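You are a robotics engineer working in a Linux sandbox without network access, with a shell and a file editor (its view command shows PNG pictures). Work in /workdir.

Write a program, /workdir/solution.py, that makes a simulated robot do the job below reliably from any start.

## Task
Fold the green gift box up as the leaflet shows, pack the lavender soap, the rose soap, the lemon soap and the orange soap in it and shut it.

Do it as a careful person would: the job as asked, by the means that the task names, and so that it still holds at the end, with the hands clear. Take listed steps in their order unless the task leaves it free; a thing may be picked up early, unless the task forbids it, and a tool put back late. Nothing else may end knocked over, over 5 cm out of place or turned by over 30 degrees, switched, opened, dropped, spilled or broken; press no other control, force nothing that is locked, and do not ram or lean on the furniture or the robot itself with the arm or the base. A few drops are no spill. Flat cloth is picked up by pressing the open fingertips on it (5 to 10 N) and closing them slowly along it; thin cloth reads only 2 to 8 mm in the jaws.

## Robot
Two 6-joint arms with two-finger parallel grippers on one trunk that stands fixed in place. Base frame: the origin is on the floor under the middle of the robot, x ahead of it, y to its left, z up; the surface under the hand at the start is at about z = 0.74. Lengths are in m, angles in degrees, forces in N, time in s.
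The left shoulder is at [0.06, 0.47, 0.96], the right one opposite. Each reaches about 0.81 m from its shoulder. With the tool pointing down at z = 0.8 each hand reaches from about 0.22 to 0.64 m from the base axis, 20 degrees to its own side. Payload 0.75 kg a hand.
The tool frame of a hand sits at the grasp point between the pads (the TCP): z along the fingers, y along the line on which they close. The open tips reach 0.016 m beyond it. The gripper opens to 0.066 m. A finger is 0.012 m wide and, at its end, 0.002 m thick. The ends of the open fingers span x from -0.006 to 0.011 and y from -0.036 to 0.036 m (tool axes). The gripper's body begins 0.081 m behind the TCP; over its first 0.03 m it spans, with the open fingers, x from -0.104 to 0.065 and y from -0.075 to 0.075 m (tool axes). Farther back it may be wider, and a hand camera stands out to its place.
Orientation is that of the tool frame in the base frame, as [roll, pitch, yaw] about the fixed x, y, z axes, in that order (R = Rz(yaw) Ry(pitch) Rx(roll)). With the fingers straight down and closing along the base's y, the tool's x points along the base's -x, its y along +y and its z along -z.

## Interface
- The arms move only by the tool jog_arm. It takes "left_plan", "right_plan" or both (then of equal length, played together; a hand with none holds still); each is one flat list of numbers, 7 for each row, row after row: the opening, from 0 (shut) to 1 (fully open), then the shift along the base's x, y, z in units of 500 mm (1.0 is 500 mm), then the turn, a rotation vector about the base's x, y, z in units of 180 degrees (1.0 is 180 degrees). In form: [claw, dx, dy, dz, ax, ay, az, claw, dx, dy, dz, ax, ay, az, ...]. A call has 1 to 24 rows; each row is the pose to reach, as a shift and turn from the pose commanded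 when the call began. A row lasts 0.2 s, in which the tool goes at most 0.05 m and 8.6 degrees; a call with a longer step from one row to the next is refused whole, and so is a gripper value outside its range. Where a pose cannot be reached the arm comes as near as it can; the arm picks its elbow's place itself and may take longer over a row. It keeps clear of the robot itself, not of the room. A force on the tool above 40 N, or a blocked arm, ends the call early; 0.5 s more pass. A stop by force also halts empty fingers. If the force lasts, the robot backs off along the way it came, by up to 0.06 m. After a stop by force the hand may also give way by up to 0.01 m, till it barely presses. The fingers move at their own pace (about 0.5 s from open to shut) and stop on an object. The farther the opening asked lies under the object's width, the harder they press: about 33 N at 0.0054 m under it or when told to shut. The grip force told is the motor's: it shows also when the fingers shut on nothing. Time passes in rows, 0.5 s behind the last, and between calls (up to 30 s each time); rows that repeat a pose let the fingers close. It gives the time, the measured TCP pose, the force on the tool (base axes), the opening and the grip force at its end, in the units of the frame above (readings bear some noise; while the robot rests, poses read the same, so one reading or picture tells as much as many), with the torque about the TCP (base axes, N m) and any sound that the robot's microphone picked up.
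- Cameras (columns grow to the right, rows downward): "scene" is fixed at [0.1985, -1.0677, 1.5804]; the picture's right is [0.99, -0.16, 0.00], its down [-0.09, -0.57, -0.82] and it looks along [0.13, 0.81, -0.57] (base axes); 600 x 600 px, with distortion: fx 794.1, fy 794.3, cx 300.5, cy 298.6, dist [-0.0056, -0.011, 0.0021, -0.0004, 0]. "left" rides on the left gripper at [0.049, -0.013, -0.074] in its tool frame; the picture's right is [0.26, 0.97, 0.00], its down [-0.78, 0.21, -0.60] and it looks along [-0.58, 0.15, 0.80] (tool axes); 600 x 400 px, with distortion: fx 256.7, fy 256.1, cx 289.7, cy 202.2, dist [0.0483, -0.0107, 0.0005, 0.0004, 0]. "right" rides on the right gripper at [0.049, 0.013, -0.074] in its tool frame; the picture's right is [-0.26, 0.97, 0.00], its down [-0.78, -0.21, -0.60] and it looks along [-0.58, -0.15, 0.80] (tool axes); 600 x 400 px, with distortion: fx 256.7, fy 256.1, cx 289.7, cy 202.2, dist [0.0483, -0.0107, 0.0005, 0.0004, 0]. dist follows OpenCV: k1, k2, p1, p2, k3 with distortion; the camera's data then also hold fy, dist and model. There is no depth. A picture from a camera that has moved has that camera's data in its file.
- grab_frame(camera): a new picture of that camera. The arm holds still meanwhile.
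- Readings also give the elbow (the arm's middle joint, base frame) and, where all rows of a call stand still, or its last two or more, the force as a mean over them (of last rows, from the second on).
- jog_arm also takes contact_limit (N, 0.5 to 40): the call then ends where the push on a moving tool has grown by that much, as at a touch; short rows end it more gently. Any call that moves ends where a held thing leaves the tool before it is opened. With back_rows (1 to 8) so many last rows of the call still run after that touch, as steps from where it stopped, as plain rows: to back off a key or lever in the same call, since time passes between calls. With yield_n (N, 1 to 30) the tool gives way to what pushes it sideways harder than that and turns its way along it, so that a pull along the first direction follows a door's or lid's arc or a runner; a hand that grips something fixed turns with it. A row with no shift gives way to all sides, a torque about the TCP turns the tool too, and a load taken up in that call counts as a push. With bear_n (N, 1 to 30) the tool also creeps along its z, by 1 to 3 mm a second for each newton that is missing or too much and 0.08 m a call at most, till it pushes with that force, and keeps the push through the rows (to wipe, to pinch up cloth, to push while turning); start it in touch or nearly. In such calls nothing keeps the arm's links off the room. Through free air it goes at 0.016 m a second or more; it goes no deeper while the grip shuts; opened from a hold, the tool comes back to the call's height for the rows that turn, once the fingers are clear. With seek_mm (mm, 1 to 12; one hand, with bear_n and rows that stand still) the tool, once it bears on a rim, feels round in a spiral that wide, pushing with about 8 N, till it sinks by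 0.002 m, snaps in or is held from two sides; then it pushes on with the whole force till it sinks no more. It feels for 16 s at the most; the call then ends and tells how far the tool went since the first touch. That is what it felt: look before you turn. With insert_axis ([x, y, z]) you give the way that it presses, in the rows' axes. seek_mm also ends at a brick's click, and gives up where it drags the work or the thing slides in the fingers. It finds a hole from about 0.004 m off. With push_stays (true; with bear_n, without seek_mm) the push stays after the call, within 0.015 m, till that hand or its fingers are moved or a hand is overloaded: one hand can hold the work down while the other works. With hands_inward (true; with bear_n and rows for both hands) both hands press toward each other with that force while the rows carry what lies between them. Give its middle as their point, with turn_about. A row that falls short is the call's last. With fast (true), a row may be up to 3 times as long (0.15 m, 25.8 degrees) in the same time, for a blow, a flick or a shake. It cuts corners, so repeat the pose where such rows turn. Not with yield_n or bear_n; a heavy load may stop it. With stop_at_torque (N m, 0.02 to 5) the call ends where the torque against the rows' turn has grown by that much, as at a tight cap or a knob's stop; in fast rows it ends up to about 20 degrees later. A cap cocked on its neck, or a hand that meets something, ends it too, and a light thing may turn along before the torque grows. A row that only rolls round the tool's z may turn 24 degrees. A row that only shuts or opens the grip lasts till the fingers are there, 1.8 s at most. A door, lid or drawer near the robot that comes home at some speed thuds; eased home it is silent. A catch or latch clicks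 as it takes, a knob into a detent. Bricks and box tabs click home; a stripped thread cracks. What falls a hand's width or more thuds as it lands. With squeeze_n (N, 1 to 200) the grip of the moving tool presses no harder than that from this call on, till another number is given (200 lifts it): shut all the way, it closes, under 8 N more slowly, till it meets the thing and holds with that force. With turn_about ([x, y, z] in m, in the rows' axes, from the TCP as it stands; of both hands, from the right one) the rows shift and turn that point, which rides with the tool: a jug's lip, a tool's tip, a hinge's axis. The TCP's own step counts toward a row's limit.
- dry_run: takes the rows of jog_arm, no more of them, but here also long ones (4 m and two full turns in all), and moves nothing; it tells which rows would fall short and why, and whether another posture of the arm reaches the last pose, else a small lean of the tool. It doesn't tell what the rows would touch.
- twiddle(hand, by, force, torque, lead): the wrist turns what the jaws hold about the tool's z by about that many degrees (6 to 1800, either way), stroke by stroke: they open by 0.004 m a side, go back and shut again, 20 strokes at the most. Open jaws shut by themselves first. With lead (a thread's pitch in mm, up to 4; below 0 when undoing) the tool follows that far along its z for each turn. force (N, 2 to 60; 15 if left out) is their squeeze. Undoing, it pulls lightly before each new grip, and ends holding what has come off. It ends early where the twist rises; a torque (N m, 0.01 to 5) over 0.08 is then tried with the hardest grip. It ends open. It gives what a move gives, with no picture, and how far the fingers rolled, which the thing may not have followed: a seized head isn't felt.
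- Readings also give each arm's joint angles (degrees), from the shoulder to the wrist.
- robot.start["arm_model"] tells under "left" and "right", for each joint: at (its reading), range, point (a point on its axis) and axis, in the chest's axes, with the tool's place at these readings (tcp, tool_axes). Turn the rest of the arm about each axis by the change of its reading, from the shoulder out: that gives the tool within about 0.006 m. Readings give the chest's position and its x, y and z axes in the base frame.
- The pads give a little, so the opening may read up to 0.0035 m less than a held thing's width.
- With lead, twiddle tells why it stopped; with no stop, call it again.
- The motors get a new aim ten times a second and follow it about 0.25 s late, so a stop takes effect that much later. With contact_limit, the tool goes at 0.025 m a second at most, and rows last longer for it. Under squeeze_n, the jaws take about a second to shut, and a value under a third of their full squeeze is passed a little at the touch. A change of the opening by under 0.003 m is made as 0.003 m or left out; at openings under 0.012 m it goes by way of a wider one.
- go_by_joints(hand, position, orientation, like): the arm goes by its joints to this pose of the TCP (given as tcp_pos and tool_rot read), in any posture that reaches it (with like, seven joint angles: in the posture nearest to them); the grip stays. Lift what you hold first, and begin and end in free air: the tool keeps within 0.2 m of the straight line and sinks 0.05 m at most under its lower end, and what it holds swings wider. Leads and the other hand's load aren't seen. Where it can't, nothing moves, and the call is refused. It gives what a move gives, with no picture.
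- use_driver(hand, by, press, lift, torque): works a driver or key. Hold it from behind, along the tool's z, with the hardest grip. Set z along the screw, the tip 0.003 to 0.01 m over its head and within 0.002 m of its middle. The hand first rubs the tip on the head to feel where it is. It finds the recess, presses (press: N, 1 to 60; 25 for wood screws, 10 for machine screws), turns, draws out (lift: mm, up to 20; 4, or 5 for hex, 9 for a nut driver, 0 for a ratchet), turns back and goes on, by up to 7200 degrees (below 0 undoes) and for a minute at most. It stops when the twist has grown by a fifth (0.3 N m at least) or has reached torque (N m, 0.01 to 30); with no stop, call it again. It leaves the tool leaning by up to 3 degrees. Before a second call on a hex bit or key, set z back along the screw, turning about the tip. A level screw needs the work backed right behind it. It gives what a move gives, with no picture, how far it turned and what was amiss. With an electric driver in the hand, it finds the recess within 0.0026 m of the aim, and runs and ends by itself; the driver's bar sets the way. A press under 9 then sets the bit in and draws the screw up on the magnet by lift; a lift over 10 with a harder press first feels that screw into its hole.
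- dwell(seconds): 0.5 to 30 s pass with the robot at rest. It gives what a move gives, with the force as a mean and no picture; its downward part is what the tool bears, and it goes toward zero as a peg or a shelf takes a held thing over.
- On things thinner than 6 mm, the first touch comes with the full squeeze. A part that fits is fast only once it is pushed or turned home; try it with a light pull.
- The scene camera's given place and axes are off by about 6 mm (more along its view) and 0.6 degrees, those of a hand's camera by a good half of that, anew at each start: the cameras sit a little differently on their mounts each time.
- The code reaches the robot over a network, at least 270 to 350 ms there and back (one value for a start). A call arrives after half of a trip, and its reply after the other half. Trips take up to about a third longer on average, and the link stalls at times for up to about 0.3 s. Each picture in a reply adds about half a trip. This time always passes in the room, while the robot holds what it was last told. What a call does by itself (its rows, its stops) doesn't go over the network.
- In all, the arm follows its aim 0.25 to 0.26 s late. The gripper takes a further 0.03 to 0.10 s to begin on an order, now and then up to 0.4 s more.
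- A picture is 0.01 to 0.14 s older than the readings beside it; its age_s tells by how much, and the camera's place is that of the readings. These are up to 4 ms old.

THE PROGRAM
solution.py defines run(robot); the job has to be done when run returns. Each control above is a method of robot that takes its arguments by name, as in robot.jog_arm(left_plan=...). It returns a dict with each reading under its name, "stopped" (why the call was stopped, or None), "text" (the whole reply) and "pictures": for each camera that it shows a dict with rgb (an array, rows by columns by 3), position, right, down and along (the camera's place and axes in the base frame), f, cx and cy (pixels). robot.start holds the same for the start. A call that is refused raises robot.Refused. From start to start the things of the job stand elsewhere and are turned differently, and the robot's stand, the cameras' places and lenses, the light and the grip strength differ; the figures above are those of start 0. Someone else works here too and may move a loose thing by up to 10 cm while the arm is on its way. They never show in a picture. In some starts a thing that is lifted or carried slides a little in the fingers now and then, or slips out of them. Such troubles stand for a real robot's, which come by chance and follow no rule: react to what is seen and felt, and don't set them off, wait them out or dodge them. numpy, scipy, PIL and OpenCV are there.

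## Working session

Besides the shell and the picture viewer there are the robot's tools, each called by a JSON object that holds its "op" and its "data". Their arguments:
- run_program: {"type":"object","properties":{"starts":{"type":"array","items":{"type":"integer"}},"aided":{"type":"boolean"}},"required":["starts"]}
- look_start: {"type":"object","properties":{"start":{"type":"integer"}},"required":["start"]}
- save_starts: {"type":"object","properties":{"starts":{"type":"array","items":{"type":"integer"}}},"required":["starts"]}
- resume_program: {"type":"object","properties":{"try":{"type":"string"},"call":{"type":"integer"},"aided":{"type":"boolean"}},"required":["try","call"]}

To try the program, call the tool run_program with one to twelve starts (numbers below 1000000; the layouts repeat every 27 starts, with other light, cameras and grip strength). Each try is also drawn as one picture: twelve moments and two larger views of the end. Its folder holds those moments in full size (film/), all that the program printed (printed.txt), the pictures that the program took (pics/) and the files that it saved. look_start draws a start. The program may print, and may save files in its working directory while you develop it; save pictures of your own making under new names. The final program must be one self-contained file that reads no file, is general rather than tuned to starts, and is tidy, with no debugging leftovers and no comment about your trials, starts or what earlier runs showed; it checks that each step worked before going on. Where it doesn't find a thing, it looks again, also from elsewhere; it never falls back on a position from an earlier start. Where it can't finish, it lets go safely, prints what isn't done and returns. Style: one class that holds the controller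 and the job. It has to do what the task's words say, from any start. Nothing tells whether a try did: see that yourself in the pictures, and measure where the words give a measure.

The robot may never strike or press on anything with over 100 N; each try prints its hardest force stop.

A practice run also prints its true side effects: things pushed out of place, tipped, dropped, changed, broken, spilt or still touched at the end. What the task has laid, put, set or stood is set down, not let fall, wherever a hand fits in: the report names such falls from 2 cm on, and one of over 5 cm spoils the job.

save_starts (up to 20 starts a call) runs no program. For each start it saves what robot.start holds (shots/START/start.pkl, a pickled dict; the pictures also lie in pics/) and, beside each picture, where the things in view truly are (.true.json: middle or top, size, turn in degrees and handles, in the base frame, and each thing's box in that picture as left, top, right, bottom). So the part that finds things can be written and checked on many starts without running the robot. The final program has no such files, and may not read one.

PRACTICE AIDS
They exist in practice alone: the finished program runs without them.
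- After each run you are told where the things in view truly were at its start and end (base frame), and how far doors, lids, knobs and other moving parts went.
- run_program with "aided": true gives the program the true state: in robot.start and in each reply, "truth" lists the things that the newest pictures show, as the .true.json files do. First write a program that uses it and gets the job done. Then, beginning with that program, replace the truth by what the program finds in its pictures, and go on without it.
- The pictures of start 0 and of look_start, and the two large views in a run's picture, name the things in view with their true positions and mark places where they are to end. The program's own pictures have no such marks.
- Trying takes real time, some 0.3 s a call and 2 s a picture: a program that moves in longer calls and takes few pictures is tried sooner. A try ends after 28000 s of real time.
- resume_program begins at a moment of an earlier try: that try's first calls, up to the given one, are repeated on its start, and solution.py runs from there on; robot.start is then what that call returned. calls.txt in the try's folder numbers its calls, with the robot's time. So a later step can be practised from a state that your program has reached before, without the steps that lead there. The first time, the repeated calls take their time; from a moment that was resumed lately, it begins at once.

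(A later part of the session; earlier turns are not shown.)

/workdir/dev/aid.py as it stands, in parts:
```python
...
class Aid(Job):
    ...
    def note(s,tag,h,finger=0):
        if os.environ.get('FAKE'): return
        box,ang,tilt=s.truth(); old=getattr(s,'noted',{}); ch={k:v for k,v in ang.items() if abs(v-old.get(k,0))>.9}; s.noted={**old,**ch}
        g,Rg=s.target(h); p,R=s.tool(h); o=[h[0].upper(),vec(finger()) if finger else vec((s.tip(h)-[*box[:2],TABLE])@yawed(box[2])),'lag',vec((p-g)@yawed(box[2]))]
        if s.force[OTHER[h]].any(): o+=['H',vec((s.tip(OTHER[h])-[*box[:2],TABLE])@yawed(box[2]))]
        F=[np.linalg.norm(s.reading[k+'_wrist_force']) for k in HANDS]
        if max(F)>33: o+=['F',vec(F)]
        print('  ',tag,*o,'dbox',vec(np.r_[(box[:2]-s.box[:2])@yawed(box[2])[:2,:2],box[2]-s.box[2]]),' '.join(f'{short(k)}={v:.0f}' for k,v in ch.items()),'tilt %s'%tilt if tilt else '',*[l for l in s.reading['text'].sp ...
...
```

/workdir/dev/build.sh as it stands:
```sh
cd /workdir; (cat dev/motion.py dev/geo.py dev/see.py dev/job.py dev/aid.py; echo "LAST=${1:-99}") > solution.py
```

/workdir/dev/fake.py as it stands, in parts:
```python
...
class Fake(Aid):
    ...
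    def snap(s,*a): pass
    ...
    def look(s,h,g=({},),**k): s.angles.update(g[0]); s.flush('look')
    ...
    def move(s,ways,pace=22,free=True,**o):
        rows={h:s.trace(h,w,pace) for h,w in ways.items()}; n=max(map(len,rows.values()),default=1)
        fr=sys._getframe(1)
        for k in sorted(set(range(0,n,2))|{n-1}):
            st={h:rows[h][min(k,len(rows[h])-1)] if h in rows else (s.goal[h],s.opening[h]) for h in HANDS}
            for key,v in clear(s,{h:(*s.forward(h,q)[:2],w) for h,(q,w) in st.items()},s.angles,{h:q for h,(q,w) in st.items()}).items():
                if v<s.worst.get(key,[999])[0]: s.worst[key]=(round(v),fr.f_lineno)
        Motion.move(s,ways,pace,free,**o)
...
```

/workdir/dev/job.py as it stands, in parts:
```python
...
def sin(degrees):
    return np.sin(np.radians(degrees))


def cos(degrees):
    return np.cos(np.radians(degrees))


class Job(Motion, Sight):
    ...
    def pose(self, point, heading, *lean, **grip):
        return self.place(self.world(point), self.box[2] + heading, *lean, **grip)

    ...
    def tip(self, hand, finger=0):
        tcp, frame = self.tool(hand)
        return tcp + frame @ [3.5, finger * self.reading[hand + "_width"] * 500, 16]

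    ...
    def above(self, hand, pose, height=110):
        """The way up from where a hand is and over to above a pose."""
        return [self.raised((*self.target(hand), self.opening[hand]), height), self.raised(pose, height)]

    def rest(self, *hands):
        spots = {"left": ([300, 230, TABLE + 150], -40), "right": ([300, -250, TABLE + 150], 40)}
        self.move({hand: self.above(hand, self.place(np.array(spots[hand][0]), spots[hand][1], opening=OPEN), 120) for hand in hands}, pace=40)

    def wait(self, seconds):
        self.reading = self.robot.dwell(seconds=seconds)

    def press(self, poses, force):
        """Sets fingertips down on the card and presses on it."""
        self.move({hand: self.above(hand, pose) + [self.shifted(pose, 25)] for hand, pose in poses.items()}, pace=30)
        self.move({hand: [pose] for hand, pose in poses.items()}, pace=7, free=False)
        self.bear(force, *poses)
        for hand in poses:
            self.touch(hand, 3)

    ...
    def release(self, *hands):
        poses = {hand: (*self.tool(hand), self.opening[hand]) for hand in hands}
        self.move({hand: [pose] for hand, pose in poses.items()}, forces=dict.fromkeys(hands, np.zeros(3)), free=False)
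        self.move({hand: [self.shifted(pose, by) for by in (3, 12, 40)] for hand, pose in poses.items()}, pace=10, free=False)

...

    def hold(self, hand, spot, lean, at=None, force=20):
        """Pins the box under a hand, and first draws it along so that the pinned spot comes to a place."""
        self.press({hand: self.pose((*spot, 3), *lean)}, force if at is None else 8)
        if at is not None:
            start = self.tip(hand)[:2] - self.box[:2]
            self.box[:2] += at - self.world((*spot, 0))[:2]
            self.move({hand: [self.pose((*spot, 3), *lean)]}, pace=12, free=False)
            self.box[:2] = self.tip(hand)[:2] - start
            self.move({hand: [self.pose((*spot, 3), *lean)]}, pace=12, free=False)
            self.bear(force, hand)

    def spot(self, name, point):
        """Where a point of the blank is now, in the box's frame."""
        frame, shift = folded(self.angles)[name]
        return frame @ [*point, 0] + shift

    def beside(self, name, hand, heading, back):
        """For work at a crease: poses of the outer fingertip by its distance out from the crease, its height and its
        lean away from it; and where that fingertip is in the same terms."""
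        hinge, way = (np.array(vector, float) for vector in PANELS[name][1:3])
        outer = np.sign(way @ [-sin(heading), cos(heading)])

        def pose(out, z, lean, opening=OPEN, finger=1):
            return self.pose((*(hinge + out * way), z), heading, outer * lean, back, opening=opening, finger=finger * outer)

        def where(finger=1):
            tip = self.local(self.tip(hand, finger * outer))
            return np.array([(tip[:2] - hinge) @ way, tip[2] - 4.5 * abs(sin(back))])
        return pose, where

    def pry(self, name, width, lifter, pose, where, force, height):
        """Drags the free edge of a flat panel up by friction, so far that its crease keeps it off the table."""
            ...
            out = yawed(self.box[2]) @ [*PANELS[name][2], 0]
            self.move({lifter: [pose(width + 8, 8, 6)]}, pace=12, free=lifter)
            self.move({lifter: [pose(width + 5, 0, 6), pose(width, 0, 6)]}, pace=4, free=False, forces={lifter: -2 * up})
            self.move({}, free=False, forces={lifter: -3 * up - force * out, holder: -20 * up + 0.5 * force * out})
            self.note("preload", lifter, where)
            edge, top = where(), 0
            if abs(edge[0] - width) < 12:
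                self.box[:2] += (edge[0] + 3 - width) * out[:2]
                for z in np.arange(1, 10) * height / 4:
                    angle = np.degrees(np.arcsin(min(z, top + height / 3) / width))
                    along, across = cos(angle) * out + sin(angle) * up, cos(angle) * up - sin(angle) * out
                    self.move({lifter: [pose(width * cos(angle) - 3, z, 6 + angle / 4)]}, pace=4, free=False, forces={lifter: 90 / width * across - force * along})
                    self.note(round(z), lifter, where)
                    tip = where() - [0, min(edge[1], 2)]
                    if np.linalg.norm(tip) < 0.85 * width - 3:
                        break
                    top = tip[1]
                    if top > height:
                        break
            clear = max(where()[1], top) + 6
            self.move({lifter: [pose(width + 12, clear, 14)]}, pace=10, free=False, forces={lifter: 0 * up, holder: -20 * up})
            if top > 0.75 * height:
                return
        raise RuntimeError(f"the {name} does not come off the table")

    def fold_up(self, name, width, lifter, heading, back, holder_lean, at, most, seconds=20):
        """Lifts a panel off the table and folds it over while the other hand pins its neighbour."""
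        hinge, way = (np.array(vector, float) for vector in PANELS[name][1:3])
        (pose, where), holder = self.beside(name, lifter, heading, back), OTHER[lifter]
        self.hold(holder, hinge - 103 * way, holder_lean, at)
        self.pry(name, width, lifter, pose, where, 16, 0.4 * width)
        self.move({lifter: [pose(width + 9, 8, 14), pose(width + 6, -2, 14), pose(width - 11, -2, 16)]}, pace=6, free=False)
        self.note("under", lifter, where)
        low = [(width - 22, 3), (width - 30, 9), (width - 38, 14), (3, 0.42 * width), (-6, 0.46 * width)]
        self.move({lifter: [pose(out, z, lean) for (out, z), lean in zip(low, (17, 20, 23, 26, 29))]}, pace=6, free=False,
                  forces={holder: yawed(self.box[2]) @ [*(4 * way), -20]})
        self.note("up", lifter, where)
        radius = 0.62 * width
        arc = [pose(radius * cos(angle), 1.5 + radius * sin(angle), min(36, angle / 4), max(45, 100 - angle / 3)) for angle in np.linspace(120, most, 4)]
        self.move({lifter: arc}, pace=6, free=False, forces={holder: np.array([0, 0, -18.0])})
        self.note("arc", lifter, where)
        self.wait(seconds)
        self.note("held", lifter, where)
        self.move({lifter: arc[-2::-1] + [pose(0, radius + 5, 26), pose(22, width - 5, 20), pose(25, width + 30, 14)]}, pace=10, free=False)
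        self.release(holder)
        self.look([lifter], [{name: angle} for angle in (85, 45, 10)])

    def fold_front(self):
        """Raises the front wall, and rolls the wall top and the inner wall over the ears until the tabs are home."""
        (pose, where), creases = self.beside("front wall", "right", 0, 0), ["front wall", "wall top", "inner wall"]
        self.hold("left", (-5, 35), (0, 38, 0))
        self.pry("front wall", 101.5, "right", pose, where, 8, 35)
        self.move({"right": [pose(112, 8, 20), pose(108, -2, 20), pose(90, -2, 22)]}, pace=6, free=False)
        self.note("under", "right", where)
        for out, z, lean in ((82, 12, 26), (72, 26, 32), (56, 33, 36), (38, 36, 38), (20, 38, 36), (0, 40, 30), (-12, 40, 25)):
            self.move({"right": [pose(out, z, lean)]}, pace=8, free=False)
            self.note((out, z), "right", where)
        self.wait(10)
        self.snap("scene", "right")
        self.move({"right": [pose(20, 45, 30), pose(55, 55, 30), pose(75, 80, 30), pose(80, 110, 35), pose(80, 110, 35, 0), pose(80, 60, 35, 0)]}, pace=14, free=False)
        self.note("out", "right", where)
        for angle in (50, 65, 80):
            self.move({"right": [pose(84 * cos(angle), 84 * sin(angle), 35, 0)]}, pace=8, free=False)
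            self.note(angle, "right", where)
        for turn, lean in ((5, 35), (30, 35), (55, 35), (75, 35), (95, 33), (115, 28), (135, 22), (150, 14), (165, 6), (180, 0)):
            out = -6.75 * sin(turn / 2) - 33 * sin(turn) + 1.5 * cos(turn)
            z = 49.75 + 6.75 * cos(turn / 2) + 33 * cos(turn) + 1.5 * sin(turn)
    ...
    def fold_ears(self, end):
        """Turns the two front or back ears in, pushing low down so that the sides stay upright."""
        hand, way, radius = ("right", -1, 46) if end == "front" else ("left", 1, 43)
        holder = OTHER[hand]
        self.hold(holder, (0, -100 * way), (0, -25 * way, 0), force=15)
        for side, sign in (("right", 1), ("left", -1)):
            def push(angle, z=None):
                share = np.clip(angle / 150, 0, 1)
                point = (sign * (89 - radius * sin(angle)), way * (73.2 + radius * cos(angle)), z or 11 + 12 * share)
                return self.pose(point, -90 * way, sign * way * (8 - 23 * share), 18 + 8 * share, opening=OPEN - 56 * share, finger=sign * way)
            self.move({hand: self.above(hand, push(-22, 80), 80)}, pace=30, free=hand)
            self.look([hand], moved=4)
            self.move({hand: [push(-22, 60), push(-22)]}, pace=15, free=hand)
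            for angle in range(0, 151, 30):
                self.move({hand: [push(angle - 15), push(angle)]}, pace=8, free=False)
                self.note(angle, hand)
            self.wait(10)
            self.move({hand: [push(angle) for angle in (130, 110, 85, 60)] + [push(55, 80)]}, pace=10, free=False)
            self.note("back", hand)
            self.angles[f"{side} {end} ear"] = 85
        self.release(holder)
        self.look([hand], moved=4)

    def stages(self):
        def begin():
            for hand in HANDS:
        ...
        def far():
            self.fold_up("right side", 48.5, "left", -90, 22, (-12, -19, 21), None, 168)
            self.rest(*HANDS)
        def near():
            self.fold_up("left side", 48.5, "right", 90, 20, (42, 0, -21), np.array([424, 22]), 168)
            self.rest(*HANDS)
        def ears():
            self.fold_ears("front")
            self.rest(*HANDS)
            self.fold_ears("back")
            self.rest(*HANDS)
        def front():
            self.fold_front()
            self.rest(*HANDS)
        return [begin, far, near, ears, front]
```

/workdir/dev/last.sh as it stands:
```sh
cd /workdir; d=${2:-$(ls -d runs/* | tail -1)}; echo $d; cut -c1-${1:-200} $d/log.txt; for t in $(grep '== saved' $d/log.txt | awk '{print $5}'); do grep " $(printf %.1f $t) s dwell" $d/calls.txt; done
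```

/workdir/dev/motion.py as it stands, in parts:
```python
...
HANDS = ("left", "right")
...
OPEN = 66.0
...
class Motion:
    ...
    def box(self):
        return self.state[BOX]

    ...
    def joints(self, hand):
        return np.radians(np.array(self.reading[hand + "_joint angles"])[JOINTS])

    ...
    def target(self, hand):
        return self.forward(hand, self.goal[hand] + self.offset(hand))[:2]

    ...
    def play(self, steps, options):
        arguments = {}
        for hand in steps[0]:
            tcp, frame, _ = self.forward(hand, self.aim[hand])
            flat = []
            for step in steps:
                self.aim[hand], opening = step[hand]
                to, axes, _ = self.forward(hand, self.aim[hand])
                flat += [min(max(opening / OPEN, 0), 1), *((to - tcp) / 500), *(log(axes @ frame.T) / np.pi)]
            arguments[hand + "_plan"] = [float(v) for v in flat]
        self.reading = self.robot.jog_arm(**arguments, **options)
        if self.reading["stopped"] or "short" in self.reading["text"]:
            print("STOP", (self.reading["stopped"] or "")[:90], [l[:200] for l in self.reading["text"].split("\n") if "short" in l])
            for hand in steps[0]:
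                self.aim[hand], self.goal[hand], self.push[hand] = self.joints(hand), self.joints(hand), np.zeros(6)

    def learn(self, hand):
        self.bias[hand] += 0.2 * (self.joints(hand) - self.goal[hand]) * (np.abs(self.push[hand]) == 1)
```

View /workdir/dev/v.png

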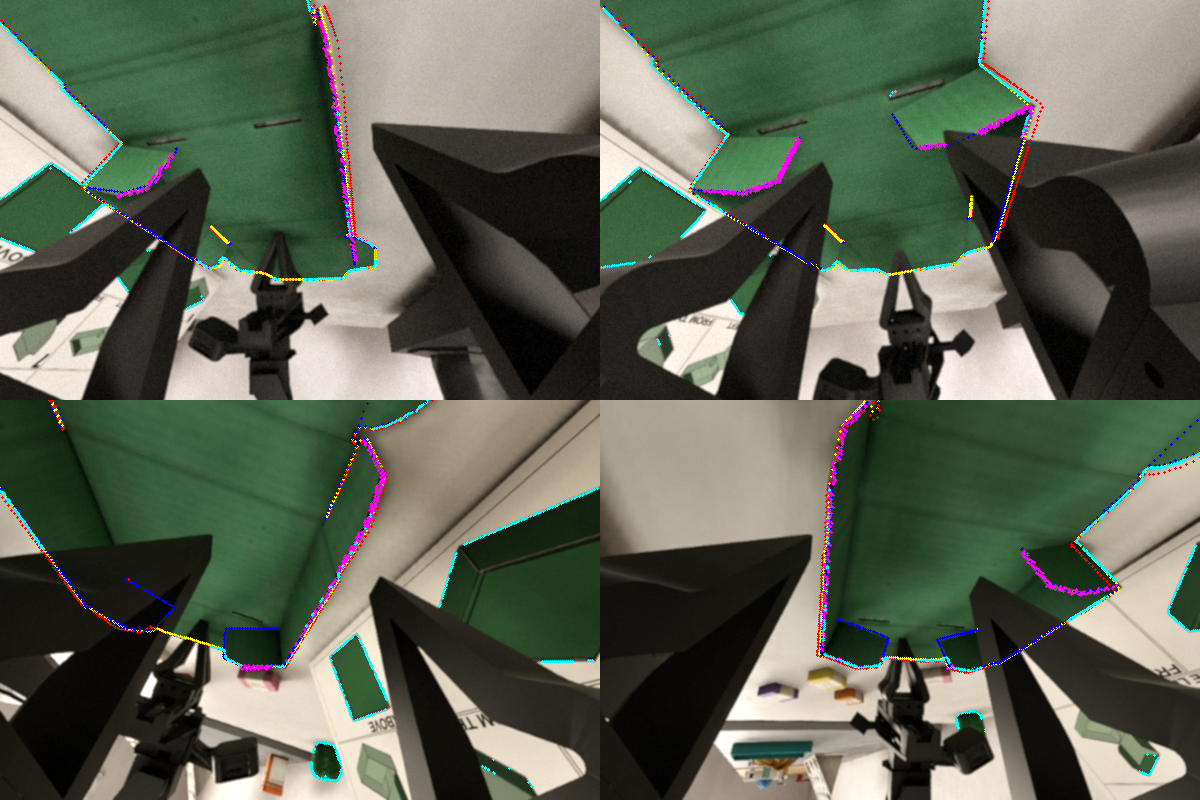

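```bash
cd /workdir; python3 - <<'E'
s=open('dev/job.py').read()
a=s.index("    def hold(self"); b=s.index("    def spot(self")
s=s[:a]+'''    def hold(self, hand, spot, lean, force=20):
        """Pins the box under a hand's shut fingertips."""
        self.press({hand: self.pose((*spot, 3), *lean)}, force)

    def draw(self, hand, shift):
        """Draws the box along under the fingertips that pin it."""
        force, start, (tcp, frame) = self.force[hand], self.tip(hand)[:2], self.target(hand)
        pull = np.array([*(3 * shift / np.linalg.norm(shift)), -10])
        self.move({hand: [(tcp + [*shift, 0], frame, 0)]}, pace=8, free=False, forces={hand: pull})
        self.move({}, free=False, forces={hand: force})
        self.box[:2] += self.tip(hand)[:2] - start

'''+s[b:]
s=s.replace("heading, back, holder_lean, at, most, seconds=20):","heading, back, holder_lean, most, first=None, then=None, seconds=20):")
s=s.replace('''        self.hold(holder, hinge - 103 * way, holder_lean, at)
''','''        self.hold(holder, hinge - 103 * way, holder_lean)
        if first is not None:
            self.draw(holder, first - self.box[:2])
''')
s=s.replace('''        self.release(holder)
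        self.look([lifter], [{name: angle} for angle in (85, 45, 10)])''','''        self.look([lifter], [{name: angle} for angle in (85, 45, 10)])
        if then is not None:
            self.draw(holder, then - self.box[:2])
        self.release(holder)''')
s=s.replace("(-12, -19, 21), None, 168)","(-12, -19, 21), 168)").replace("(42, 0, -21), np.array([424, 22]), 168)","(42, 0, -21), 168, (405, 20), (390, 10))")
s=s.replace('''z or 11 + 12 * share)''','''z or np.interp(angle, (75, 150), (15, 9)))''')
s=s.replace("push(-22, 80), 80)","push(-35, 80), 80)").replace("[push(-22, 60), push(-22)]","[push(-35, 60), push(-35)]")
s=s.replace('''            for angle in range(0, 151, 30):
                self.move({hand: [push(angle - 15), push(angle)]}, pace=8, free=False)
                self.note(angle, hand)
''','''            self.move({hand: [push(angle) for angle in range(-15, 151, 15)]}, pace=8, free=False)
            self.note("in", hand)
''')
s=s.replace('''        def ears():
''','''        def ears():
            if self.box[0] > 405:
                self.hold("left", (0, 0), (0, 0, 0))
                self.draw("left", (390, 10) - self.box[:2])
                self.release("left")
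                self.rest(*HANDS)
                self.look(HANDS)
''')
open('dev/job.py','w').write(s)
E
sh dev/build.sh; python3 dev/fake.py near 2>&1 | grep -v '{}'
```

```text
== near
   look {'hh': (23, 173)}
   end {'hh': (21, 53)}
== ears
== front
```

{"op": "resume_program", "data": {"try": "runs/031_start7", "call": 80, "aided": true}}

```text
start 7: the program ran to its end; ended at 425 s after 99 calls; force stops 0; side effects: none; picture: runs/033_start7/film.png
truly, at the start (base frame, m): green gift box middle [0.328, 0.01, 0.741], turned -23.0 degrees; lavender soap middle [0.302, -0.336, 0.749], turned -40.0 degrees; green gift box inside top [0.329, 0.012, 0.743], turned -23.0 degrees; rose soap middle [0.541, -0.19, 0.749], turned -144.0 degrees; lemon soap middle [0.372, -0.245, 0.749], turned -47.0 degrees; orange soap middle [0.435, -0.343, 0.749], turned -50.0 degrees; green gift box left side middle [0.227, 0.054, 0.741], turned to 0.0 degrees (shut 90.0, open 0.0); green gift box front wall middle [0.288, -0.082, 0.741], turned to -0.0 degrees (shut 90.0, open 0.0); green gift box wall top middle [0.278, -0.108, 0.741], turned to -0.0 degrees (shut 90.0, open 0.0); green gift box back wall middle [0.368, 0.103, 0.741], turned to -0.0 degrees (shut 90.0, open 0.0); green gift box inner wall middle [0.267, -0.132, 0.741], turned to 0.0 degrees (shut 90.0, open 0.0); green gift box right side middle [0.43, -0.034, 0.741], turned to 0.0 degrees (shut 90.0, open 0.0); green gift box left back ear middle [0.267, 0.146, 0.741], turned to 0.0 degrees (shut 90.0, open 0.0); green gift box right front ear middle [0.389, -0.128, 0.741], turned to -0.0 degrees (shut 90.0, open 0.0); green gift box right back ear middle [0.47, 0.058, 0.741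], turned to 0.0 degrees (shut 90.0, open 0.0); green gift box lid middle [0.406, 0.19, 0.741], turned to 0.0 degrees (shut 90.0, open 0.0)
truly, at the end (base frame, m): green gift box middle [0.404, 0.013, 0.742], turned 10.0 degrees; lavender soap middle [0.302, -0.336, 0.749], turned -40.0 degrees; green gift box inside top [0.404, 0.015, 0.743], turned 10.0 degrees; rose soap middle [0.541, -0.19, 0.749], turned -144.0 degrees; lemon soap middle [0.372, -0.245, 0.749], turned -47.0 degrees; orange soap middle [0.435, -0.343, 0.749], turned -50.0 degrees; green gift box left lid wing middle [0.272, 0.192, 0.742], turned to 0.1 degrees (shut 90.0, open 0.0); green gift box lid middle [0.371, 0.207, 0.742], turned to -0.0 degrees (shut 90.0, open 0.0); green gift box lid flap middle [0.355, 0.296, 0.742], turned to 0.1 degrees (shut 90.0, open 0.0); green gift box left back ear middle [0.327, 0.073, 0.771], turned to 93.2 degrees (shut 90.0, open 0.0); green gift box back wall middle [0.387, 0.112, 0.742], turned to 0.0 degrees (shut 90.0, open 0.0); green gift box inner wall middle [0.429, -0.128, 0.762], turned to 61.2 degrees (shut 90.0, open 0.0); green gift box left front ear middle [0.354, -0.067, 0.772], turned to 94.7 degrees (shut 90.0, open 0.0); green gift box right back ear middle [0.457, 0.093, 0.771], turned to 97.8 degrees (shut 90.0, open 0.0); green gift box wall top middle [0.426, -0.113, 0.742], turned to -0.2 degrees (shut 90.0, open 0.0); green gift box front wall middle [0.422, -0.086, 0.742], turned to 0.0 degrees (shut 90.0, open 0.0)
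truly, parts that move: green gift box left side turns from 90 (shut) to 0 (open) degrees: 0 at the start, 0 to 81.9 on the way, 76.7 at the end; green gift box front wall turns from 90 (shut) to 0 (open) degrees: -0 at the start, -0.1 to 9.6 on the way, 0 at the end; green gift box wall top turns from 90 (shut) to 0 (open) degrees: -0 at the start, -0.3 to 12.1 on the way, -0.2 at the end; green gift box back wall turns from 90 (shut) to 0 (open) degrees: -0 at the start, -0 to 0.1 on the way, 0 at the end; green gift box inner wall turns from 90 (shut) to 0 (open) degrees: 0 at the start, -0.1 to 117.7 on the way, 61.2 at the end; green gift box right side turns from 90 (shut) to 0 (open) degrees: 0 at the start, 0 to 81.1 on the way, 77 at the end; green gift box left back ear turns from 90 (shut) to 0 (open) degrees: 0 at the start, -0.5 to 155.8 on the way, 93.2 at the end; green gift box right front ear turns from 90 (shut) to 0 (open) degrees: -0 at the start, -1.1 to 158 on the way, 94.3 at the end
```

```bash
cd /workdir; sh dev/last.sh 150
```

```text
runs/033_start7
== ears
LOOK 8 392,14,8 err -1,4,1 n 628 wrong 0.12 ls=82/82 rs=82/81 
LOOK 9 396,12,8 err 0,5,0 n 447 wrong 0.04 ls=83/82 rs=81/81 
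   in R 61,-26,9 lag -1,2,-1 H -2,107,4 dbox 0,-5,0 ls=82 rs=76 lbe=-0 rfe=156 lfe=-0 
   back R 31,-94,82 lag 1,1,0 H -2,107,4 dbox 0,-5,0 rfe=94 
LOOK 10 396,11,7 err 0,4,0 n 515 wrong 0.08 ls=83/82 rs=75/76 rfe=93/94 
   in R -61,-29,9 lag 0,1,0 H -1,107,4 dbox 0,-4,0 ls=76 lfe=155 
   back R -28,-96,82 lag 1,0,0 H -2,107,4 dbox 0,-4,0 lfe=95 
LOOK 11 397,10,7 err -1,3,0 n 481 wrong 0.08 ls=77/76 lfe=95/95 rs=75/76 rfe=94/94 
LOOK 12 398,11,7 err 0,3,0 n 386 wrong 0.20 ls=79/76 lfe=95/95 rs=76/75 rfe=93/94 
   in L 62,38,8 lag -1,-1,-1 H 0,-97,4 dbox 0,-3,0 rs=78 rbe=161 
   back L 31,101,82 lag 0,1,0 H -1,-97,4 dbox 0,-3,0 rs=77 rbe=98 
LOOK 13 397,12,8 err -1,4,1 n 488 wrong 0.03 ls=76/76 lfe=95/95 rs=77/77 rfe=93/94 rbe=96/98 
   in L -63,41,8 lag 1,1,-1 H -1,-96,4 dbox 1,-4,-1 ls=77 lbe=155 
   back L -33,101,81 lag 0,-1,-1 H -1,-96,4 dbox 1,-4,-1 lbe=93 
LOOK 14 398,13,8 err -2,5,1 n 545 wrong 0.01 ls=78/77 lfe=95/95 lbe=92/93 rs=78/77 rfe=95/94 rbe=97/98 
== saved 4 t 334.5
== front
LOOK 15 398,13,8 err -3,6,1 n 201 wrong 0.01 ls=78/77 lfe=95/95 lbe=92/93 rs=77/77 rfe=95/94 rbe=97/98 
   preload R 98,1 lag 2,4,1 H -6,37,3 dbox 2,-5,0  
   9 R 97,11 lag 5,1,2 H -6,37,3 dbox 3,-4,0 fw=3 wt=3 iw=3 
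   18 R 96,22 lag 5,1,5 H -6,36,3 dbox 3,-4,0 fw=6 wt=7 iw=6 
   26 R 94,28 lag 4,1,2 H -6,36,3 dbox 3,-4,0 fw=8 wt=9 iw=8 
   35 R 82,36 lag -2,10,1 H -6,37,3 dbox 3,-4,0 fw=0 wt=-0 iw=-0 
   under R 99,1 lag 4,-8,2 H -5,36,4 dbox 3,-4,0  
   (82, 12) R 98,6 lag 5,-15,-7 H -6,36,3 dbox 3,-4,1 fw=2 wt=1 
   (72, 26) R 93,20 lag 6,-20,-6 H -5,36,3 F 34,15 dbox 4,-3,1 fw=-0 wt=12 iw=13 
   (56, 33) R 66,45 lag 10,-11,12 H -5,36,4 F 34,18 dbox 6,-1,2 wt=6 iw=63 
   (38, 36) R 37,40 lag 5,0,4 H -6,36,3 dbox 6,-1,2 fw=4 wt=8 iw=100 
   (20, 38) R 24,36 lag 3,-4,-2 H -6,36,3 dbox 6,-1,2 fw=10 wt=10 iw=118 
   (0, 40) R -1,39 lag 1,1,-1 H -6,36,3 dbox 6,-1,2 fw=0 wt=-0 iw=62 
   (-12, 40) R -13,39 lag 0,1,-1 H -6,36,3 dbox 6,-1,2 iw=61 
   out R 80,59 lag 1,0,0 H -5,36,4 dbox 6,-1,2  
   50 R 55,64 lag 1,-1,-1 H -5,36,4 dbox 6,-1,2  
   65 R 37,74 lag 1,-1,-2 H -5,36,4 dbox 6,-1,2  
   80 R 15,82 lag -2,0,-1 H -5,36,4 dbox 6,-1,2  
   (5, 4, 4) R -2,89 lag 1,0,0 H -5,36,4 dbox 6,-1,2  
   (30, 49, 49) R -19,85 lag 0,0,0 H -6,37,3 dbox 6,-1,2  
   (55, 49, 49) R -32,71 lag 0,0,-1 H -6,37,3 dbox 6,-1,2  
   (75, 49, 49) R -38,59 lag 0,-1,0 H -6,37,3 dbox 6,-1,2  
   (95, 47, 46) R -42,44 lag 1,0,0 H -6,37,3 dbox 6,-1,2  
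   (115, 43, 43) R -40,34 lag 1,-1,0 H -6,37,3 dbox 6,-1,2  
   (135, 35, 35) R -35,24 lag 0,0,0 H -6,37,3 dbox 6,-1,2  
   (150, 27, 26) R -28,20 lag 0,1,0 H -5,37,3 dbox 6,-1,2  
   (165, 18, 19) R -21,16 lag 0,1,-1 H -5,37,3 dbox 6,-1,2  
   (180, 10, 9) R -12,16 lag 0,0,-1 H -5,37,3 dbox 6,-1,2  
   ('pinch', 0.0) R -6,15 lag 0,1,1 H -5,37,3 dbox 6,-1,2  
LOOK 16 397,18,8 err -7,5,-1 n 247 wrong 0.21 fw=92/0 wt=90/-0 iw=90/61 ls=89/77 lfe=90/95 lbe=94/93 rs=83/77 rfe=96/94 rbe=100/98 
== saved 5 t 424.6
130 334.5 s dwell
179 424.6 s dwell
```

```bash
cd /workdir; python3 - <<'E'
s=open('dev/job.py').read()
a=s.index('        self.pry("front wall", 101.5'); b=s.index('        self.wait(10)\n        self.snap("scene", "right")')
s=s[:a]+'''        self.pry("inner wall", 46.5, "right", *self.beside("inner wall", "right", 0, 0), 16, 27)
        self.move({"right": [pose(116, 25, 48), pose(114, 8, 48), pose(110, -1, 48)]}, pace=12, free=False)
        for out, z, lean in ((85, -1, 49), (60, 0, 50), (42, 2, 50), (37, 13, 48), (32, 22, 45), (25, 30, 40), (13, 37, 30), (0, 39, 22), (-10, 40, 20)):
            self.move({"right": [pose(out, z, lean)]}, pace=8, free=False)
            self.note((out, z), "right", where)
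'''+s[b:]
s=s.replace("if top > 0.75 * height:","if top > 0.82 * height:")
s=s.replace('''hand, way, radius = ("right", -1, 46) if end == "front" else ("left", 1, 43)''','''hand, way, radius, most = ("right", -1, 46, 135) if end == "front" else ("left", 1, 43, 140)''')
s=s.replace("for angle in range(-15, 151, 15)]}","for angle in np.linspace(-15, most, 12)]}").replace("for angle in (130, 110, 85, 60)]","for angle in (120, 100, 80, 55)]").replace("[push(55, 80)]","[push(50, 80)]")
s=s.replace('''            self.angles[f"{side} {end} ear"] = 85
''','''            self.angles[f"{side} {end} ear"] = 85
            if end == "back":
                nudge = [self.pose((sign * u, 55, z), -90, sign * 12, 18, opening=OPEN, finger=sign) for u, z in ((112, 80), (112, 32), (83, 32), (105, 32), (105, 80))]
                self.move({hand: nudge}, pace=15, free=False)
                self.note("nudged", hand)
''')
s=s.replace('''        self.look(HANDS)

    def fold_ears''','''        self.locked = {name for name in self.angles if self.angles[name] == 90}
        self.look(HANDS)

    def fold_ears''')
s=s.replace("self.move({hand: self.above(hand, push(-35, 80), 80)}","self.move({hand: self.above(hand, push(-35, 80), 90)}")
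open('dev/job.py','w').write(s)
E
sh dev/build.sh; python3 dev/fake.py ears 2>&1 | grep -v '{}'
```

```text
== ears
== front
```

{"op": "resume_program", "data": {"try": "runs/031_start7", "call": 80, "aided": true}}

```text
start 7: the program ran to its end; ended at 444 s after 106 calls; force stops 1, the hardest at 46 N; side effects: none; picture: runs/034_start7/film.png
truly, at the start (base frame, m): green gift box middle [0.328, 0.01, 0.741], turned -23.0 degrees; lavender soap middle [0.302, -0.336, 0.749], turned -40.0 degrees; green gift box inside top [0.329, 0.012, 0.743], turned -23.0 degrees; rose soap middle [0.541, -0.19, 0.749], turned -144.0 degrees; lemon soap middle [0.372, -0.245, 0.749], turned -47.0 degrees; orange soap middle [0.435, -0.343, 0.749], turned -50.0 degrees; green gift box left side middle [0.227, 0.054, 0.741], turned to 0.0 degrees (shut 90.0, open 0.0); green gift box front wall middle [0.288, -0.082, 0.741], turned to -0.0 degrees (shut 90.0, open 0.0); green gift box wall top middle [0.278, -0.108, 0.741], turned to -0.0 degrees (shut 90.0, open 0.0); green gift box back wall middle [0.368, 0.103, 0.741], turned to -0.0 degrees (shut 90.0, open 0.0); green gift box inner wall middle [0.267, -0.132, 0.741], turned to 0.0 degrees (shut 90.0, open 0.0); green gift box right side middle [0.43, -0.034, 0.741], turned to 0.0 degrees (shut 90.0, open 0.0); green gift box left back ear middle [0.267, 0.146, 0.741], turned to 0.0 degrees (shut 90.0, open 0.0); green gift box right front ear middle [0.389, -0.128, 0.741], turned to -0.0 degrees (shut 90.0, open 0.0); green gift box right back ear middle [0.47, 0.058, 0.741], turned to 0.0 degrees (shut 90.0, open 0.0); green gift box lid middle [0.406, 0.19, 0.741], turned to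 0.0 degrees (shut 90.0, open 0.0)
truly, at the end (base frame, m): green gift box middle [0.395, 0.044, 0.742], turned 9.0 degrees; lavender soap middle [0.302, -0.336, 0.749], turned -40.0 degrees; green gift box inside top [0.395, 0.046, 0.743], turned 9.0 degrees; rose soap middle [0.541, -0.19, 0.749], turned -144.0 degrees; lemon soap middle [0.372, -0.245, 0.749], turned -47.0 degrees; orange soap middle [0.435, -0.343, 0.749], turned -50.0 degrees; green gift box left back ear middle [0.321, 0.107, 0.769], turned to 87.9 degrees (shut 90.0, open 0.0); green gift box lid middle [0.365, 0.238, 0.741], turned to -0.0 degrees (shut 90.0, open 0.0); green gift box left lid wing middle [0.265, 0.225, 0.742], turned to 0.1 degrees (shut 90.0, open 0.0); green gift box back wall middle [0.38, 0.143, 0.742], turned to -0.0 degrees (shut 90.0, open 0.0); green gift box right back ear middle [0.447, 0.125, 0.77], turned to 93.1 degrees (shut 90.0, open 0.0); green gift box lid flap middle [0.351, 0.328, 0.742], turned to 0.0 degrees (shut 90.0, open 0.0); green gift box left side middle [0.306, 0.03, 0.765], turned to 82.2 degrees (shut 90.0, open 0.0); green gift box inner wall middle [0.419, -0.109, 0.742], turned to -0.0 degrees (shut 90.0, open 0.0); green gift box left front ear middle [0.347, -0.041, 0.769], turned to 84.1 degrees (shut 90.0, open 0.0); green gift box wall top middle [0.415, -0.083, 0.742], turned to 0.0 degrees (shut 90.0, open 0.0)
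truly, parts that move: green gift box left side turns from 90 (shut) to 0 (open) degrees: 0 at the start, 0 to 82.4 on the way, 82.2 at the end; green gift box front wall turns from 90 (shut) to 0 (open) degrees: -0 at the start, -0 to 6.7 on the way, 0 at the end; green gift box wall top turns from 90 (shut) to 0 (open) degrees: -0 at the start, -0.3 to 13.6 on the way, 0 at the end; green gift box back wall turns from 90 (shut) to 0 (open) degrees: -0 at the start, -0.1 to -0 on the way, -0 at the end; green gift box inner wall turns from 90 (shut) to 0 (open) degrees: 0 at the start, -0.2 to 12.9 on the way, -0 at the end; green gift box right side turns from 90 (shut) to 0 (open) degrees: 0 at the start, 0 to 81.1 on the way, 80.4 at the end; green gift box left back ear turns from 90 (shut) to 0 (open) degrees: 0 at the start, -0.5 to 147.8 on the way, 87.9 at the end; green gift box right front ear turns from 90 (shut) to 0 (open) degrees: -0 at the start, -1.1 to 144 on the way, 85.3 at the end
```

```bash
cd /workdir; sh dev/last.sh 150 | grep -v '^   in'
```

```text
runs/034_start7
== ears
LOOK 8 392,14,8 err -1,4,1 n 619 wrong 0.12 ls=82/82 rs=82/81 
LOOK 9 395,10,7 err 0,4,0 n 423 wrong 0.05 ls=83/82 rs=80/81 
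   back R 32,-97,82 lag 1,2,1 H -1,107,4 dbox 0,-4,0 rfe=86 
LOOK 10 395,9,7 err 0,3,0 n 494 wrong 0.08 ls=83/82 rs=78/78 rfe=85/86 
   back R -28,-100,82 lag 1,0,0 H -1,107,4 dbox 0,-3,0 lfe=84 
LOOK 11 395,9,7 err -1,3,0 n 489 wrong 0.08 ls=79/79 lfe=85/84 rs=77/78 rfe=85/86 
LOOK 12 397,9,7 err -1,2,0 n 390 wrong 0.20 ls=81/77 lfe=85/84 rs=77/77 rfe=84/86 
   back L 33,102,81 lag 1,0,-1 H -1,-100,3 dbox 1,-2,0 rbe=94 
   nudged L 75,57,89 lag 3,0,1 H -1,-100,3 dbox 1,-2,0 rs=80 
LOOK 13 396,11,8 err -1,4,1 n 481 wrong 0.03 ls=78/77 lfe=85/84 rs=81/80 rfe=84/86 rbe=92/94 
   back L -35,105,80 lag -1,0,-1 H -2,-99,3 dbox 1,-4,-1 lbe=88 
   nudged L -74,57,88 lag 0,-1,0 H -2,-99,3 dbox 1,-4,-1 ls=82 
LOOK 14 397,12,8 err -1,4,0 n 497 wrong 0.08 ls=83/82 lfe=84/84 lbe=87/88 rs=82/80 rfe=86/86 rbe=93/94 
== saved 4 t 344.3
== front
LOOK 15 397,12,8 err -3,5,0 n 379 wrong 0.00 ls=83/82 lfe=84/84 lbe=87/88 rs=81/80 rfe=86/86 rbe=93/94 
   preload R 42,0 lag 3,4,1 H -5,35,5 dbox 3,-3,0  
   7 R 36,11 lag 4,6,5 H -6,28,5 dbox 3,2,1 fw=3 wt=3 iw=3 
   14 R 35,17 lag 4,6,4 H -6,28,5 dbox 3,2,1 wt=6 iw=6 
   20 R 34,21 lag 4,5,1 H -6,28,5 dbox 3,3,1 wt=9 iw=9 
   27 R 33,23 lag 2,2,-4 H -5,27,5 dbox 3,3,0  
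   34 R 32,25 lag 0,-1,-9 H -6,26,5 dbox 2,3,0 fw=4 wt=10 iw=10 
   40 R 32,27 lag -4,-2,-14 H -5,26,5 dbox 1,3,-1 fw=6 
   47 R 29,33 lag -4,-1,-14 H -5,27,4 dbox 1,3,-1 fw=7 wt=14 iw=13 
   (85, -1) R 91,2 lag 8,-6,3 H -5,26,4 dbox 1,3,-1 fw=0 wt=-0 iw=-0 
STOP stopped in row 4 (left hand): the force on the tool passed its limit at 46 N (the readings []
   (60, 0) R 87,2 lag 0,0,0 H -5,24,5 dbox 4,8,1  
   (42, 2) R 41,8 lag 1,0,6 H -4,1,5 dbox 4,31,1  
   (37, 13) R 36,23 lag 3,1,11 H -4,1,5 dbox 4,31,1  
   (32, 22) R 30,33 lag 4,1,11 H -4,1,5 dbox 4,31,1  
   (25, 30) R 23,41 lag 3,2,11 H -4,1,5 dbox 4,31,1  
   (13, 37) R 13,46 lag 2,0,9 H -4,1,5 dbox 4,31,1  
   (0, 39) R 0,49 lag 2,0,10 H -4,1,5 dbox 4,31,1  
   (-10, 40) R -11,50 lag 2,0,10 H -4,1,5 dbox 4,31,1  
   out R 80,70 lag 2,0,10 H -4,1,5 dbox 4,31,1  
   50 R 52,76 lag 2,2,11 H -4,1,5 dbox 4,31,1  
   65 R 34,86 lag 2,1,10 H -4,1,5 dbox 4,31,1  
   80 R 14,93 lag 1,0,10 H -4,1,5 dbox 4,31,1  
   (5, 4, 4) R -3,101 lag 3,1,11 H -4,1,5 dbox 4,31,1  
   (30, 49, 49) R -21,96 lag 1,2,11 H -4,1,5 dbox 4,31,1  
   (55, 49, 49) R -33,83 lag 2,1,11 H -4,1,5 dbox 4,31,1  
   (75, 49, 49) R -39,70 lag 2,0,11 H -4,1,5 dbox 4,31,1  
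   (95, 47, 46) R -42,57 lag 3,1,12 H -4,1,5 dbox 4,31,1  
   (115, 43, 43) R -41,44 lag 3,0,10 H -4,1,5 dbox 4,31,1  
   (135, 35, 35) R -36,34 lag 2,1,9 H -4,1,5 dbox 4,31,1  
   (150, 27, 26) R -30,31 lag 2,2,11 H -4,1,5 dbox 4,31,1  
   (165, 18, 18) R -21,26 lag 2,1,9 H -4,1,5 dbox 4,31,1  
   (180, 10, 10) R -13,26 lag 2,1,10 H -4,1,5 dbox 4,31,1  
   ('pinch', 0.0) R -6,22 lag 0,1,8 H -4,1,5 dbox 4,31,1  
LOOK 16 369,9,6 err -26,-35,-3 n 265 wrong 0.14 lbe=87/88 rbe=84/93 
== saved 5 t 443.4
132 344.3 s dwell
186 443.4 s dwell
```

```bash
cd /workdir; python3 - <<'E'
s=open('dev/job.py').read()
s=s.replace('''    def beside(self, name, hand, heading, back):''','''    def beside(self, name, hand, heading, back, shift=0):''')
s=s.replace('''        outer = np.sign(way @ [-sin(heading), cos(heading)])

        def pose(out, z, lean, opening=OPEN''','''        hinge, outer = hinge + shift * way, np.sign(way @ [-sin(heading), cos(heading)])

        def pose(out, z, lean, opening=OPEN''')
s=s.replace('''self.pry("inner wall", 46.5, "right", *self.beside("inner wall", "right", 0, 0), 16, 27)''','''self.pry("inner wall", 70, "right", *self.beside("inner wall", "right", 0, 0, -23.5), 14, 43)''')
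s=s.replace("for z in np.arange(1, 10) * height / 4:","for z in np.arange(1, 14) * height / 5:")
s=s.replace("min(z, top + height / 3) / width","min(z, top + height / 4) / width")
s=s.replace('''for out, z, lean in ((85, -1, 49), (60, 0, 50)''','''for out, z, lean in ((85, -1, 49), (72, 0, 50), (58, 0, 50)''')
open('dev/job.py','w').write(s)
s=open('dev/motion.py').read()
s=s.replace('''                self.aim[hand], self.goal[hand], self.push[hand] = self.joints(hand), self.joints(hand), np.zeros(6)
''','''                self.aim[hand], self.goal[hand], self.push[hand] = self.joints(hand), self.joints(hand), np.zeros(6)
            raise RuntimeError("a move was stopped")
''')
open('dev/motion.py','w').write(s)
E
sh dev/build.sh
```

```text
(no output)
```

{"op": "resume_program", "data": {"try": "runs/034_start7", "call": 132, "aided": true}}

```text
start 7: the program ran to its end; ended at 427 s after 43 calls; force stops 0; side effects: wr gift is still touched; wr gift front is still touched; wr gift inner is still touched; picture: runs/035_start7/film.png
truly, at the start (base frame, m): green gift box middle [0.328, 0.01, 0.741], turned -23.0 degrees; lavender soap middle [0.302, -0.336, 0.749], turned -40.0 degrees; green gift box inside top [0.329, 0.012, 0.743], turned -23.0 degrees; rose soap middle [0.541, -0.19, 0.749], turned -144.0 degrees; lemon soap middle [0.372, -0.245, 0.749], turned -47.0 degrees; orange soap middle [0.435, -0.343, 0.749], turned -50.0 degrees; green gift box left side middle [0.227, 0.054, 0.741], turned to 0.0 degrees (shut 90.0, open 0.0); green gift box front wall middle [0.288, -0.082, 0.741], turned to -0.0 degrees (shut 90.0, open 0.0); green gift box wall top middle [0.278, -0.108, 0.741], turned to -0.0 degrees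 (shut 90.0, open 0.0); green gift box back wall middle [0.368, 0.103, 0.741], turned to -0.0 degrees (shut 90.0, open 0.0); green gift box inner wall middle [0.267, -0.132, 0.741], turned to 0.0 degrees (shut 90.0, open 0.0); green gift box right side middle [0.43, -0.034, 0.741], turned to 0.0 degrees (shut 90.0, open 0.0); green gift box left back ear middle [0.267, 0.146, 0.741], turned to 0.0 degrees (shut 90.0, open 0.0); green gift box right front ear middle [0.389, -0.128, 0.741], turned to -0.0 degrees (shut 90.0, open 0.0); green gift box right back ear middle [0.47, 0.058, 0.741], turned to 0.0 degrees (shut 90.0, open 0.0); green gift box lid middle [0.406, 0.19, 0.741], turned to 0.0 degrees (shut 90.0, open 0.0)
truly, at the end (base frame, m): green gift box middle [0.401, 0.014, 0.741], turned 8.0 degrees; lavender soap middle [0.302, -0.336, 0.749], turned -40.0 degrees; green gift box inside top [0.4, 0.016, 0.743], turned 8.0 degrees; rose soap middle [0.541, -0.19, 0.749], turned -144.0 degrees; lemon soap middle [0.372, -0.245, 0.749], turned -47.0 degrees; orange soap middle [0.435, -0.343, 0.749], turned -50.0 degrees; green gift box inner wall middle [0.41, -0.049, 0.771], turned to 107.2 degrees (shut 90.0, open 0.0); green gift box wall top middle [0.411, -0.059, 0.792], turned to 55.3 degrees (shut 90.0, open 0.0); green gift box front wall middle [0.412, -0.062, 0.766], turned to 89.1 degrees (shut 90.0, open 0.0); green gift box right front ear middle [0.469, -0.05, 0.767], turned to 89.5 degrees (shut 90.0, open 0.0); green gift box left front ear middle [0.353, -0.067, 0.767], turned to 89.5 degrees (shut 90.0, open 0.0); green gift box back wall middle [0.386, 0.114, 0.742], turned to 0.0 degrees (shut 90.0, open 0.0); green gift box right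 back ear middle [0.45, 0.094, 0.767], turned to 93.3 degrees (shut 90.0, open 0.0); green gift box left back ear middle [0.33, 0.079, 0.767], turned to 88.1 degrees (shut 90.0, open 0.0); green gift box left side middle [0.314, 0.002, 0.766], turned to 87.2 degrees (shut 90.0, open 0.0); green gift box right side middle [0.487, 0.027, 0.766], turned to 87.2 degrees (shut 90.0, open 0.0)
truly, parts that move: green gift box left side turns from 90 (shut) to 0 (open) degrees: 0 at the start, 0 to 87.2 on the way, 87.2 at the end; green gift box front wall turns from 90 (shut) to 0 (open) degrees: -0 at the start, -0 to 93.4 on the way, 89.1 at the end; green gift box wall top turns from 90 (shut) to 0 (open) degrees: -0 at the start, -0.1 to 55.3 on the way, 55.3 at the end; green gift box back wall turns from 90 (shut) to 0 (open) degrees: -0 at the start, -0.1 to -0 on the way, 0 at the end; green gift box inner wall turns from 90 (shut) to 0 (open) degrees: 0 at the start, 0 to 107.2 on the way, 107.2 at the end; green gift box right side turns from 90 (shut) to 0 (open) degrees: 0 at the start, 0 to 87.2 on the way, 87.2 at the end; green gift box left back ear turns from 90 (shut) to 0 (open) degrees: 0 at the start, -0.5 to 147.8 on the way, 88.1 at the end; green gift box right front ear turns from 90 (shut) to 0 (open) degrees: -0 at the start, -1.1 to 144 on the way, 89.5 at the end
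```

```bash
cd /workdir; sh dev/last.sh 150 | grep -v '^   in'
```

```text
runs/035_start7
== front
LOOK 15 397,12,8 err -3,5,0 n 374 wrong 0.00 ls=83/82 lfe=84/84 lbe=87/88 rs=81/80 rfe=86/86 rbe=93/94 
   preload R 66,0 lag 2,3,1 H -5,35,5 dbox 2,-3,0  
   9 R 63,11 lag 4,3,3 H -4,33,5 dbox 3,-1,1 fw=4 wt=3 iw=3 
   17 R 60,21 lag 4,4,4 H -4,32,5 dbox 3,-1,1 wt=9 iw=9 
   26 R 58,29 lag 5,4,4 H -4,32,5 dbox 3,-1,1 wt=13 iw=13 
   34 R 54,34 lag 3,3,0 H -5,32,5 dbox 3,-1,1 fw=8 wt=15 iw=14 
   43 R 49,36 lag -2,3,-7 H -5,32,5 dbox 3,-1,1 fw=13 wt=16 
   52 R 45,40 lag -6,5,-12 H -6,32,5 dbox 3,-1,1 fw=19 wt=14 iw=11 
   60 R 40,47 lag -7,6,-14 H -5,32,5 dbox 3,-1,0 fw=25 wt=13 
   (85, -1) R 91,2 lag 6,-6,2 H -5,32,4 dbox 3,-2,0 fw=6 wt=2 iw=0 
   (72, 0) R 74,2 lag 4,-2,2 H -5,32,4 dbox 3,-2,0 fw=8 
   (58, 0) R 59,1 lag 3,-1,1 H -5,32,4 dbox 3,-2,0 fw=12 wt=3 
   (42, 2) R 43,2 lag 1,-1,0 H -5,32,5 dbox 3,-2,0 fw=16 wt=5 iw=2 
   (37, 13) R 37,12 lag 1,0,-1 H -5,31,5 dbox 3,-1,1 fw=22 wt=7 iw=4 
   (32, 22) R 35,18 lag 1,-3,-4 H -5,31,5 dbox 3,-1,0 fw=29 
   (25, 30) R 29,26 lag 1,-4,-4 H -5,32,4 dbox 3,-1,0 fw=41 wt=4 iw=1 
   (13, 37) R 17,35 lag 2,-4,-2 H -5,32,4 dbox 3,-1,0 fw=59 
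   (0, 39) R 4,38 lag 3,-4,-1 H -5,31,4 dbox 3,-1,0 fw=77 rfe=87 lfe=87 
   (-10, 40) R -4,39 lag 3,-5,-1 H -5,33,4 dbox 3,-1,0 ls=82 fw=91 wt=3 rfe=91 lfe=91 
   out R 81,62 lag 1,-1,2 H -5,32,4 dbox 3,0,1 fw=52 rfe=86 lfe=84 
   50 R 53,65 lag 1,1,0 H -5,32,4 dbox 3,0,1  
   65 R 36,76 lag 0,-1,0 H -5,32,4 dbox 3,0,1 fw=62 
   80 R 16,82 lag 1,-2,0 H -5,32,4 dbox 3,0,1 fw=74 lfe=86 
   (5, 4, 3) R -1,89 lag 1,0,0 H -6,32,4 dbox 3,0,1 fw=86 wt=5 rfe=89 lfe=89 
   (30, 49, 49) R -17,87 lag 2,-1,2 H -5,32,4 dbox 3,0,1 ls=81 fw=91 wt=12 iw=8 rfe=95 lfe=95 
   (55, 49, 49) R -31,76 lag 2,-1,4 H -5,33,4 dbox 3,0,1 fw=93 wt=28 iw=13 rfe=109 lfe=111 
   (75, 49, 49) R -40,65 lag 3,1,6 H -5,33,4 dbox 4,0,1 wt=52 
   (95, 47, 46) R -43,57 lag 3,1,12 H -5,32,4 dbox 4,1,1 ls=82 wt=55 iw=26 rs=82 rfe=111 
   (115, 43, 43) R -44,53 lag 5,4,19 H -5,32,4 dbox 4,1,1 ls=84 fw=92 wt=54 iw=36 rs=84 lfe=110 
   (135, 35, 39) R -43,50 lag 5,6,24 H -4,32,4 dbox 4,1,1 wt=46 iw=51 rfe=109 lfe=109 
   (150, 27, 34) R -40,47 lag 5,8,26 H -4,32,5 dbox 4,1,1 ls=85 fw=91 wt=26 iw=80 rs=85 rfe=105 lfe=105 
STOP stopped in row 4 (right hand): the held thing left the tool; the commanded pose is now the []
raceback (most recent call last):
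  File "solution.py", line 760, in run
    try: f()
         ~^^
  File "solution.py", line 712, in front
    self.fold_front()
    ~~~~~~~~~~~~~~~^^
  File "solution.py", line 644, in fold_front
    self.move({"right": [pose(out - ahead, z - ahead * sin(turn) * 2, lean, gap, -1)]}, pace=8, free=False)
    ~~~~~~~~~^^^^^^^^^^^^^^^^^^^^^^^^^^^^^^^^^^^^^^^^^^^^^^^^^^^^^^^^^^^^^^^^^^^^^^^^^^^^^^^^^^^^^^^^^^^^^^
  File "solution.py", line 137, in move
    self.play(steps[first:first + 24], options)
    ~~~~~~~~~^^^^^^^^^^^^^^^^^^^^^^^^^^^^^^^^^^
  File "solution.py", line 178, in play
    raise RuntimeError("a move was stopped")
RuntimeError: a move was stopped
```

```bash
cd /workdir; cat runs/035_start7/printed.txt | cut -c1-600; tail -3 runs/035_start7/calls.txt; grep -rh -o "stopped in row.*" runs/*/printed.txt runs/*/log.txt 2>/dev/null | sed 's/[0-9][0-9.]*/N/g' | sort | uniq -c | sort -rn | cut -c1-500 | head; ls runs/035_start7/pics
```

```text
173 422.3 s jog_arm
174 424.0 s jog_arm
175 426.4 s jog_arm
      2 stopped in row N (right hand): the force on the tool passed its limit at N N (the readings are from after the stop); the commanded pose is now the measured one']
      2 stopped in row N (right hand): the force on the tool passed its limit at N N (the readings are from after the stop); the commanded pose is now the measured one []
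      2 stopped in row N (left hand): the force on the tool passed its limit at N N (the readings []
      1 stopped in row N (right hand): the held thing left the tool; the commanded pose is now the []
      1 stopped in row N (left hand): the force on the tool passed its limit at N N (the readings are from after the stop); the commanded pose is now the measured one []
      1 stopped in row N (left hand): the force on the tool changed by as much as was asked; the commanded pose now lies on the row's line, as far along as the tool got
174_right.json
174_right.png
200_scene.json
200_scene.png
201_right.json
201_right.png
```

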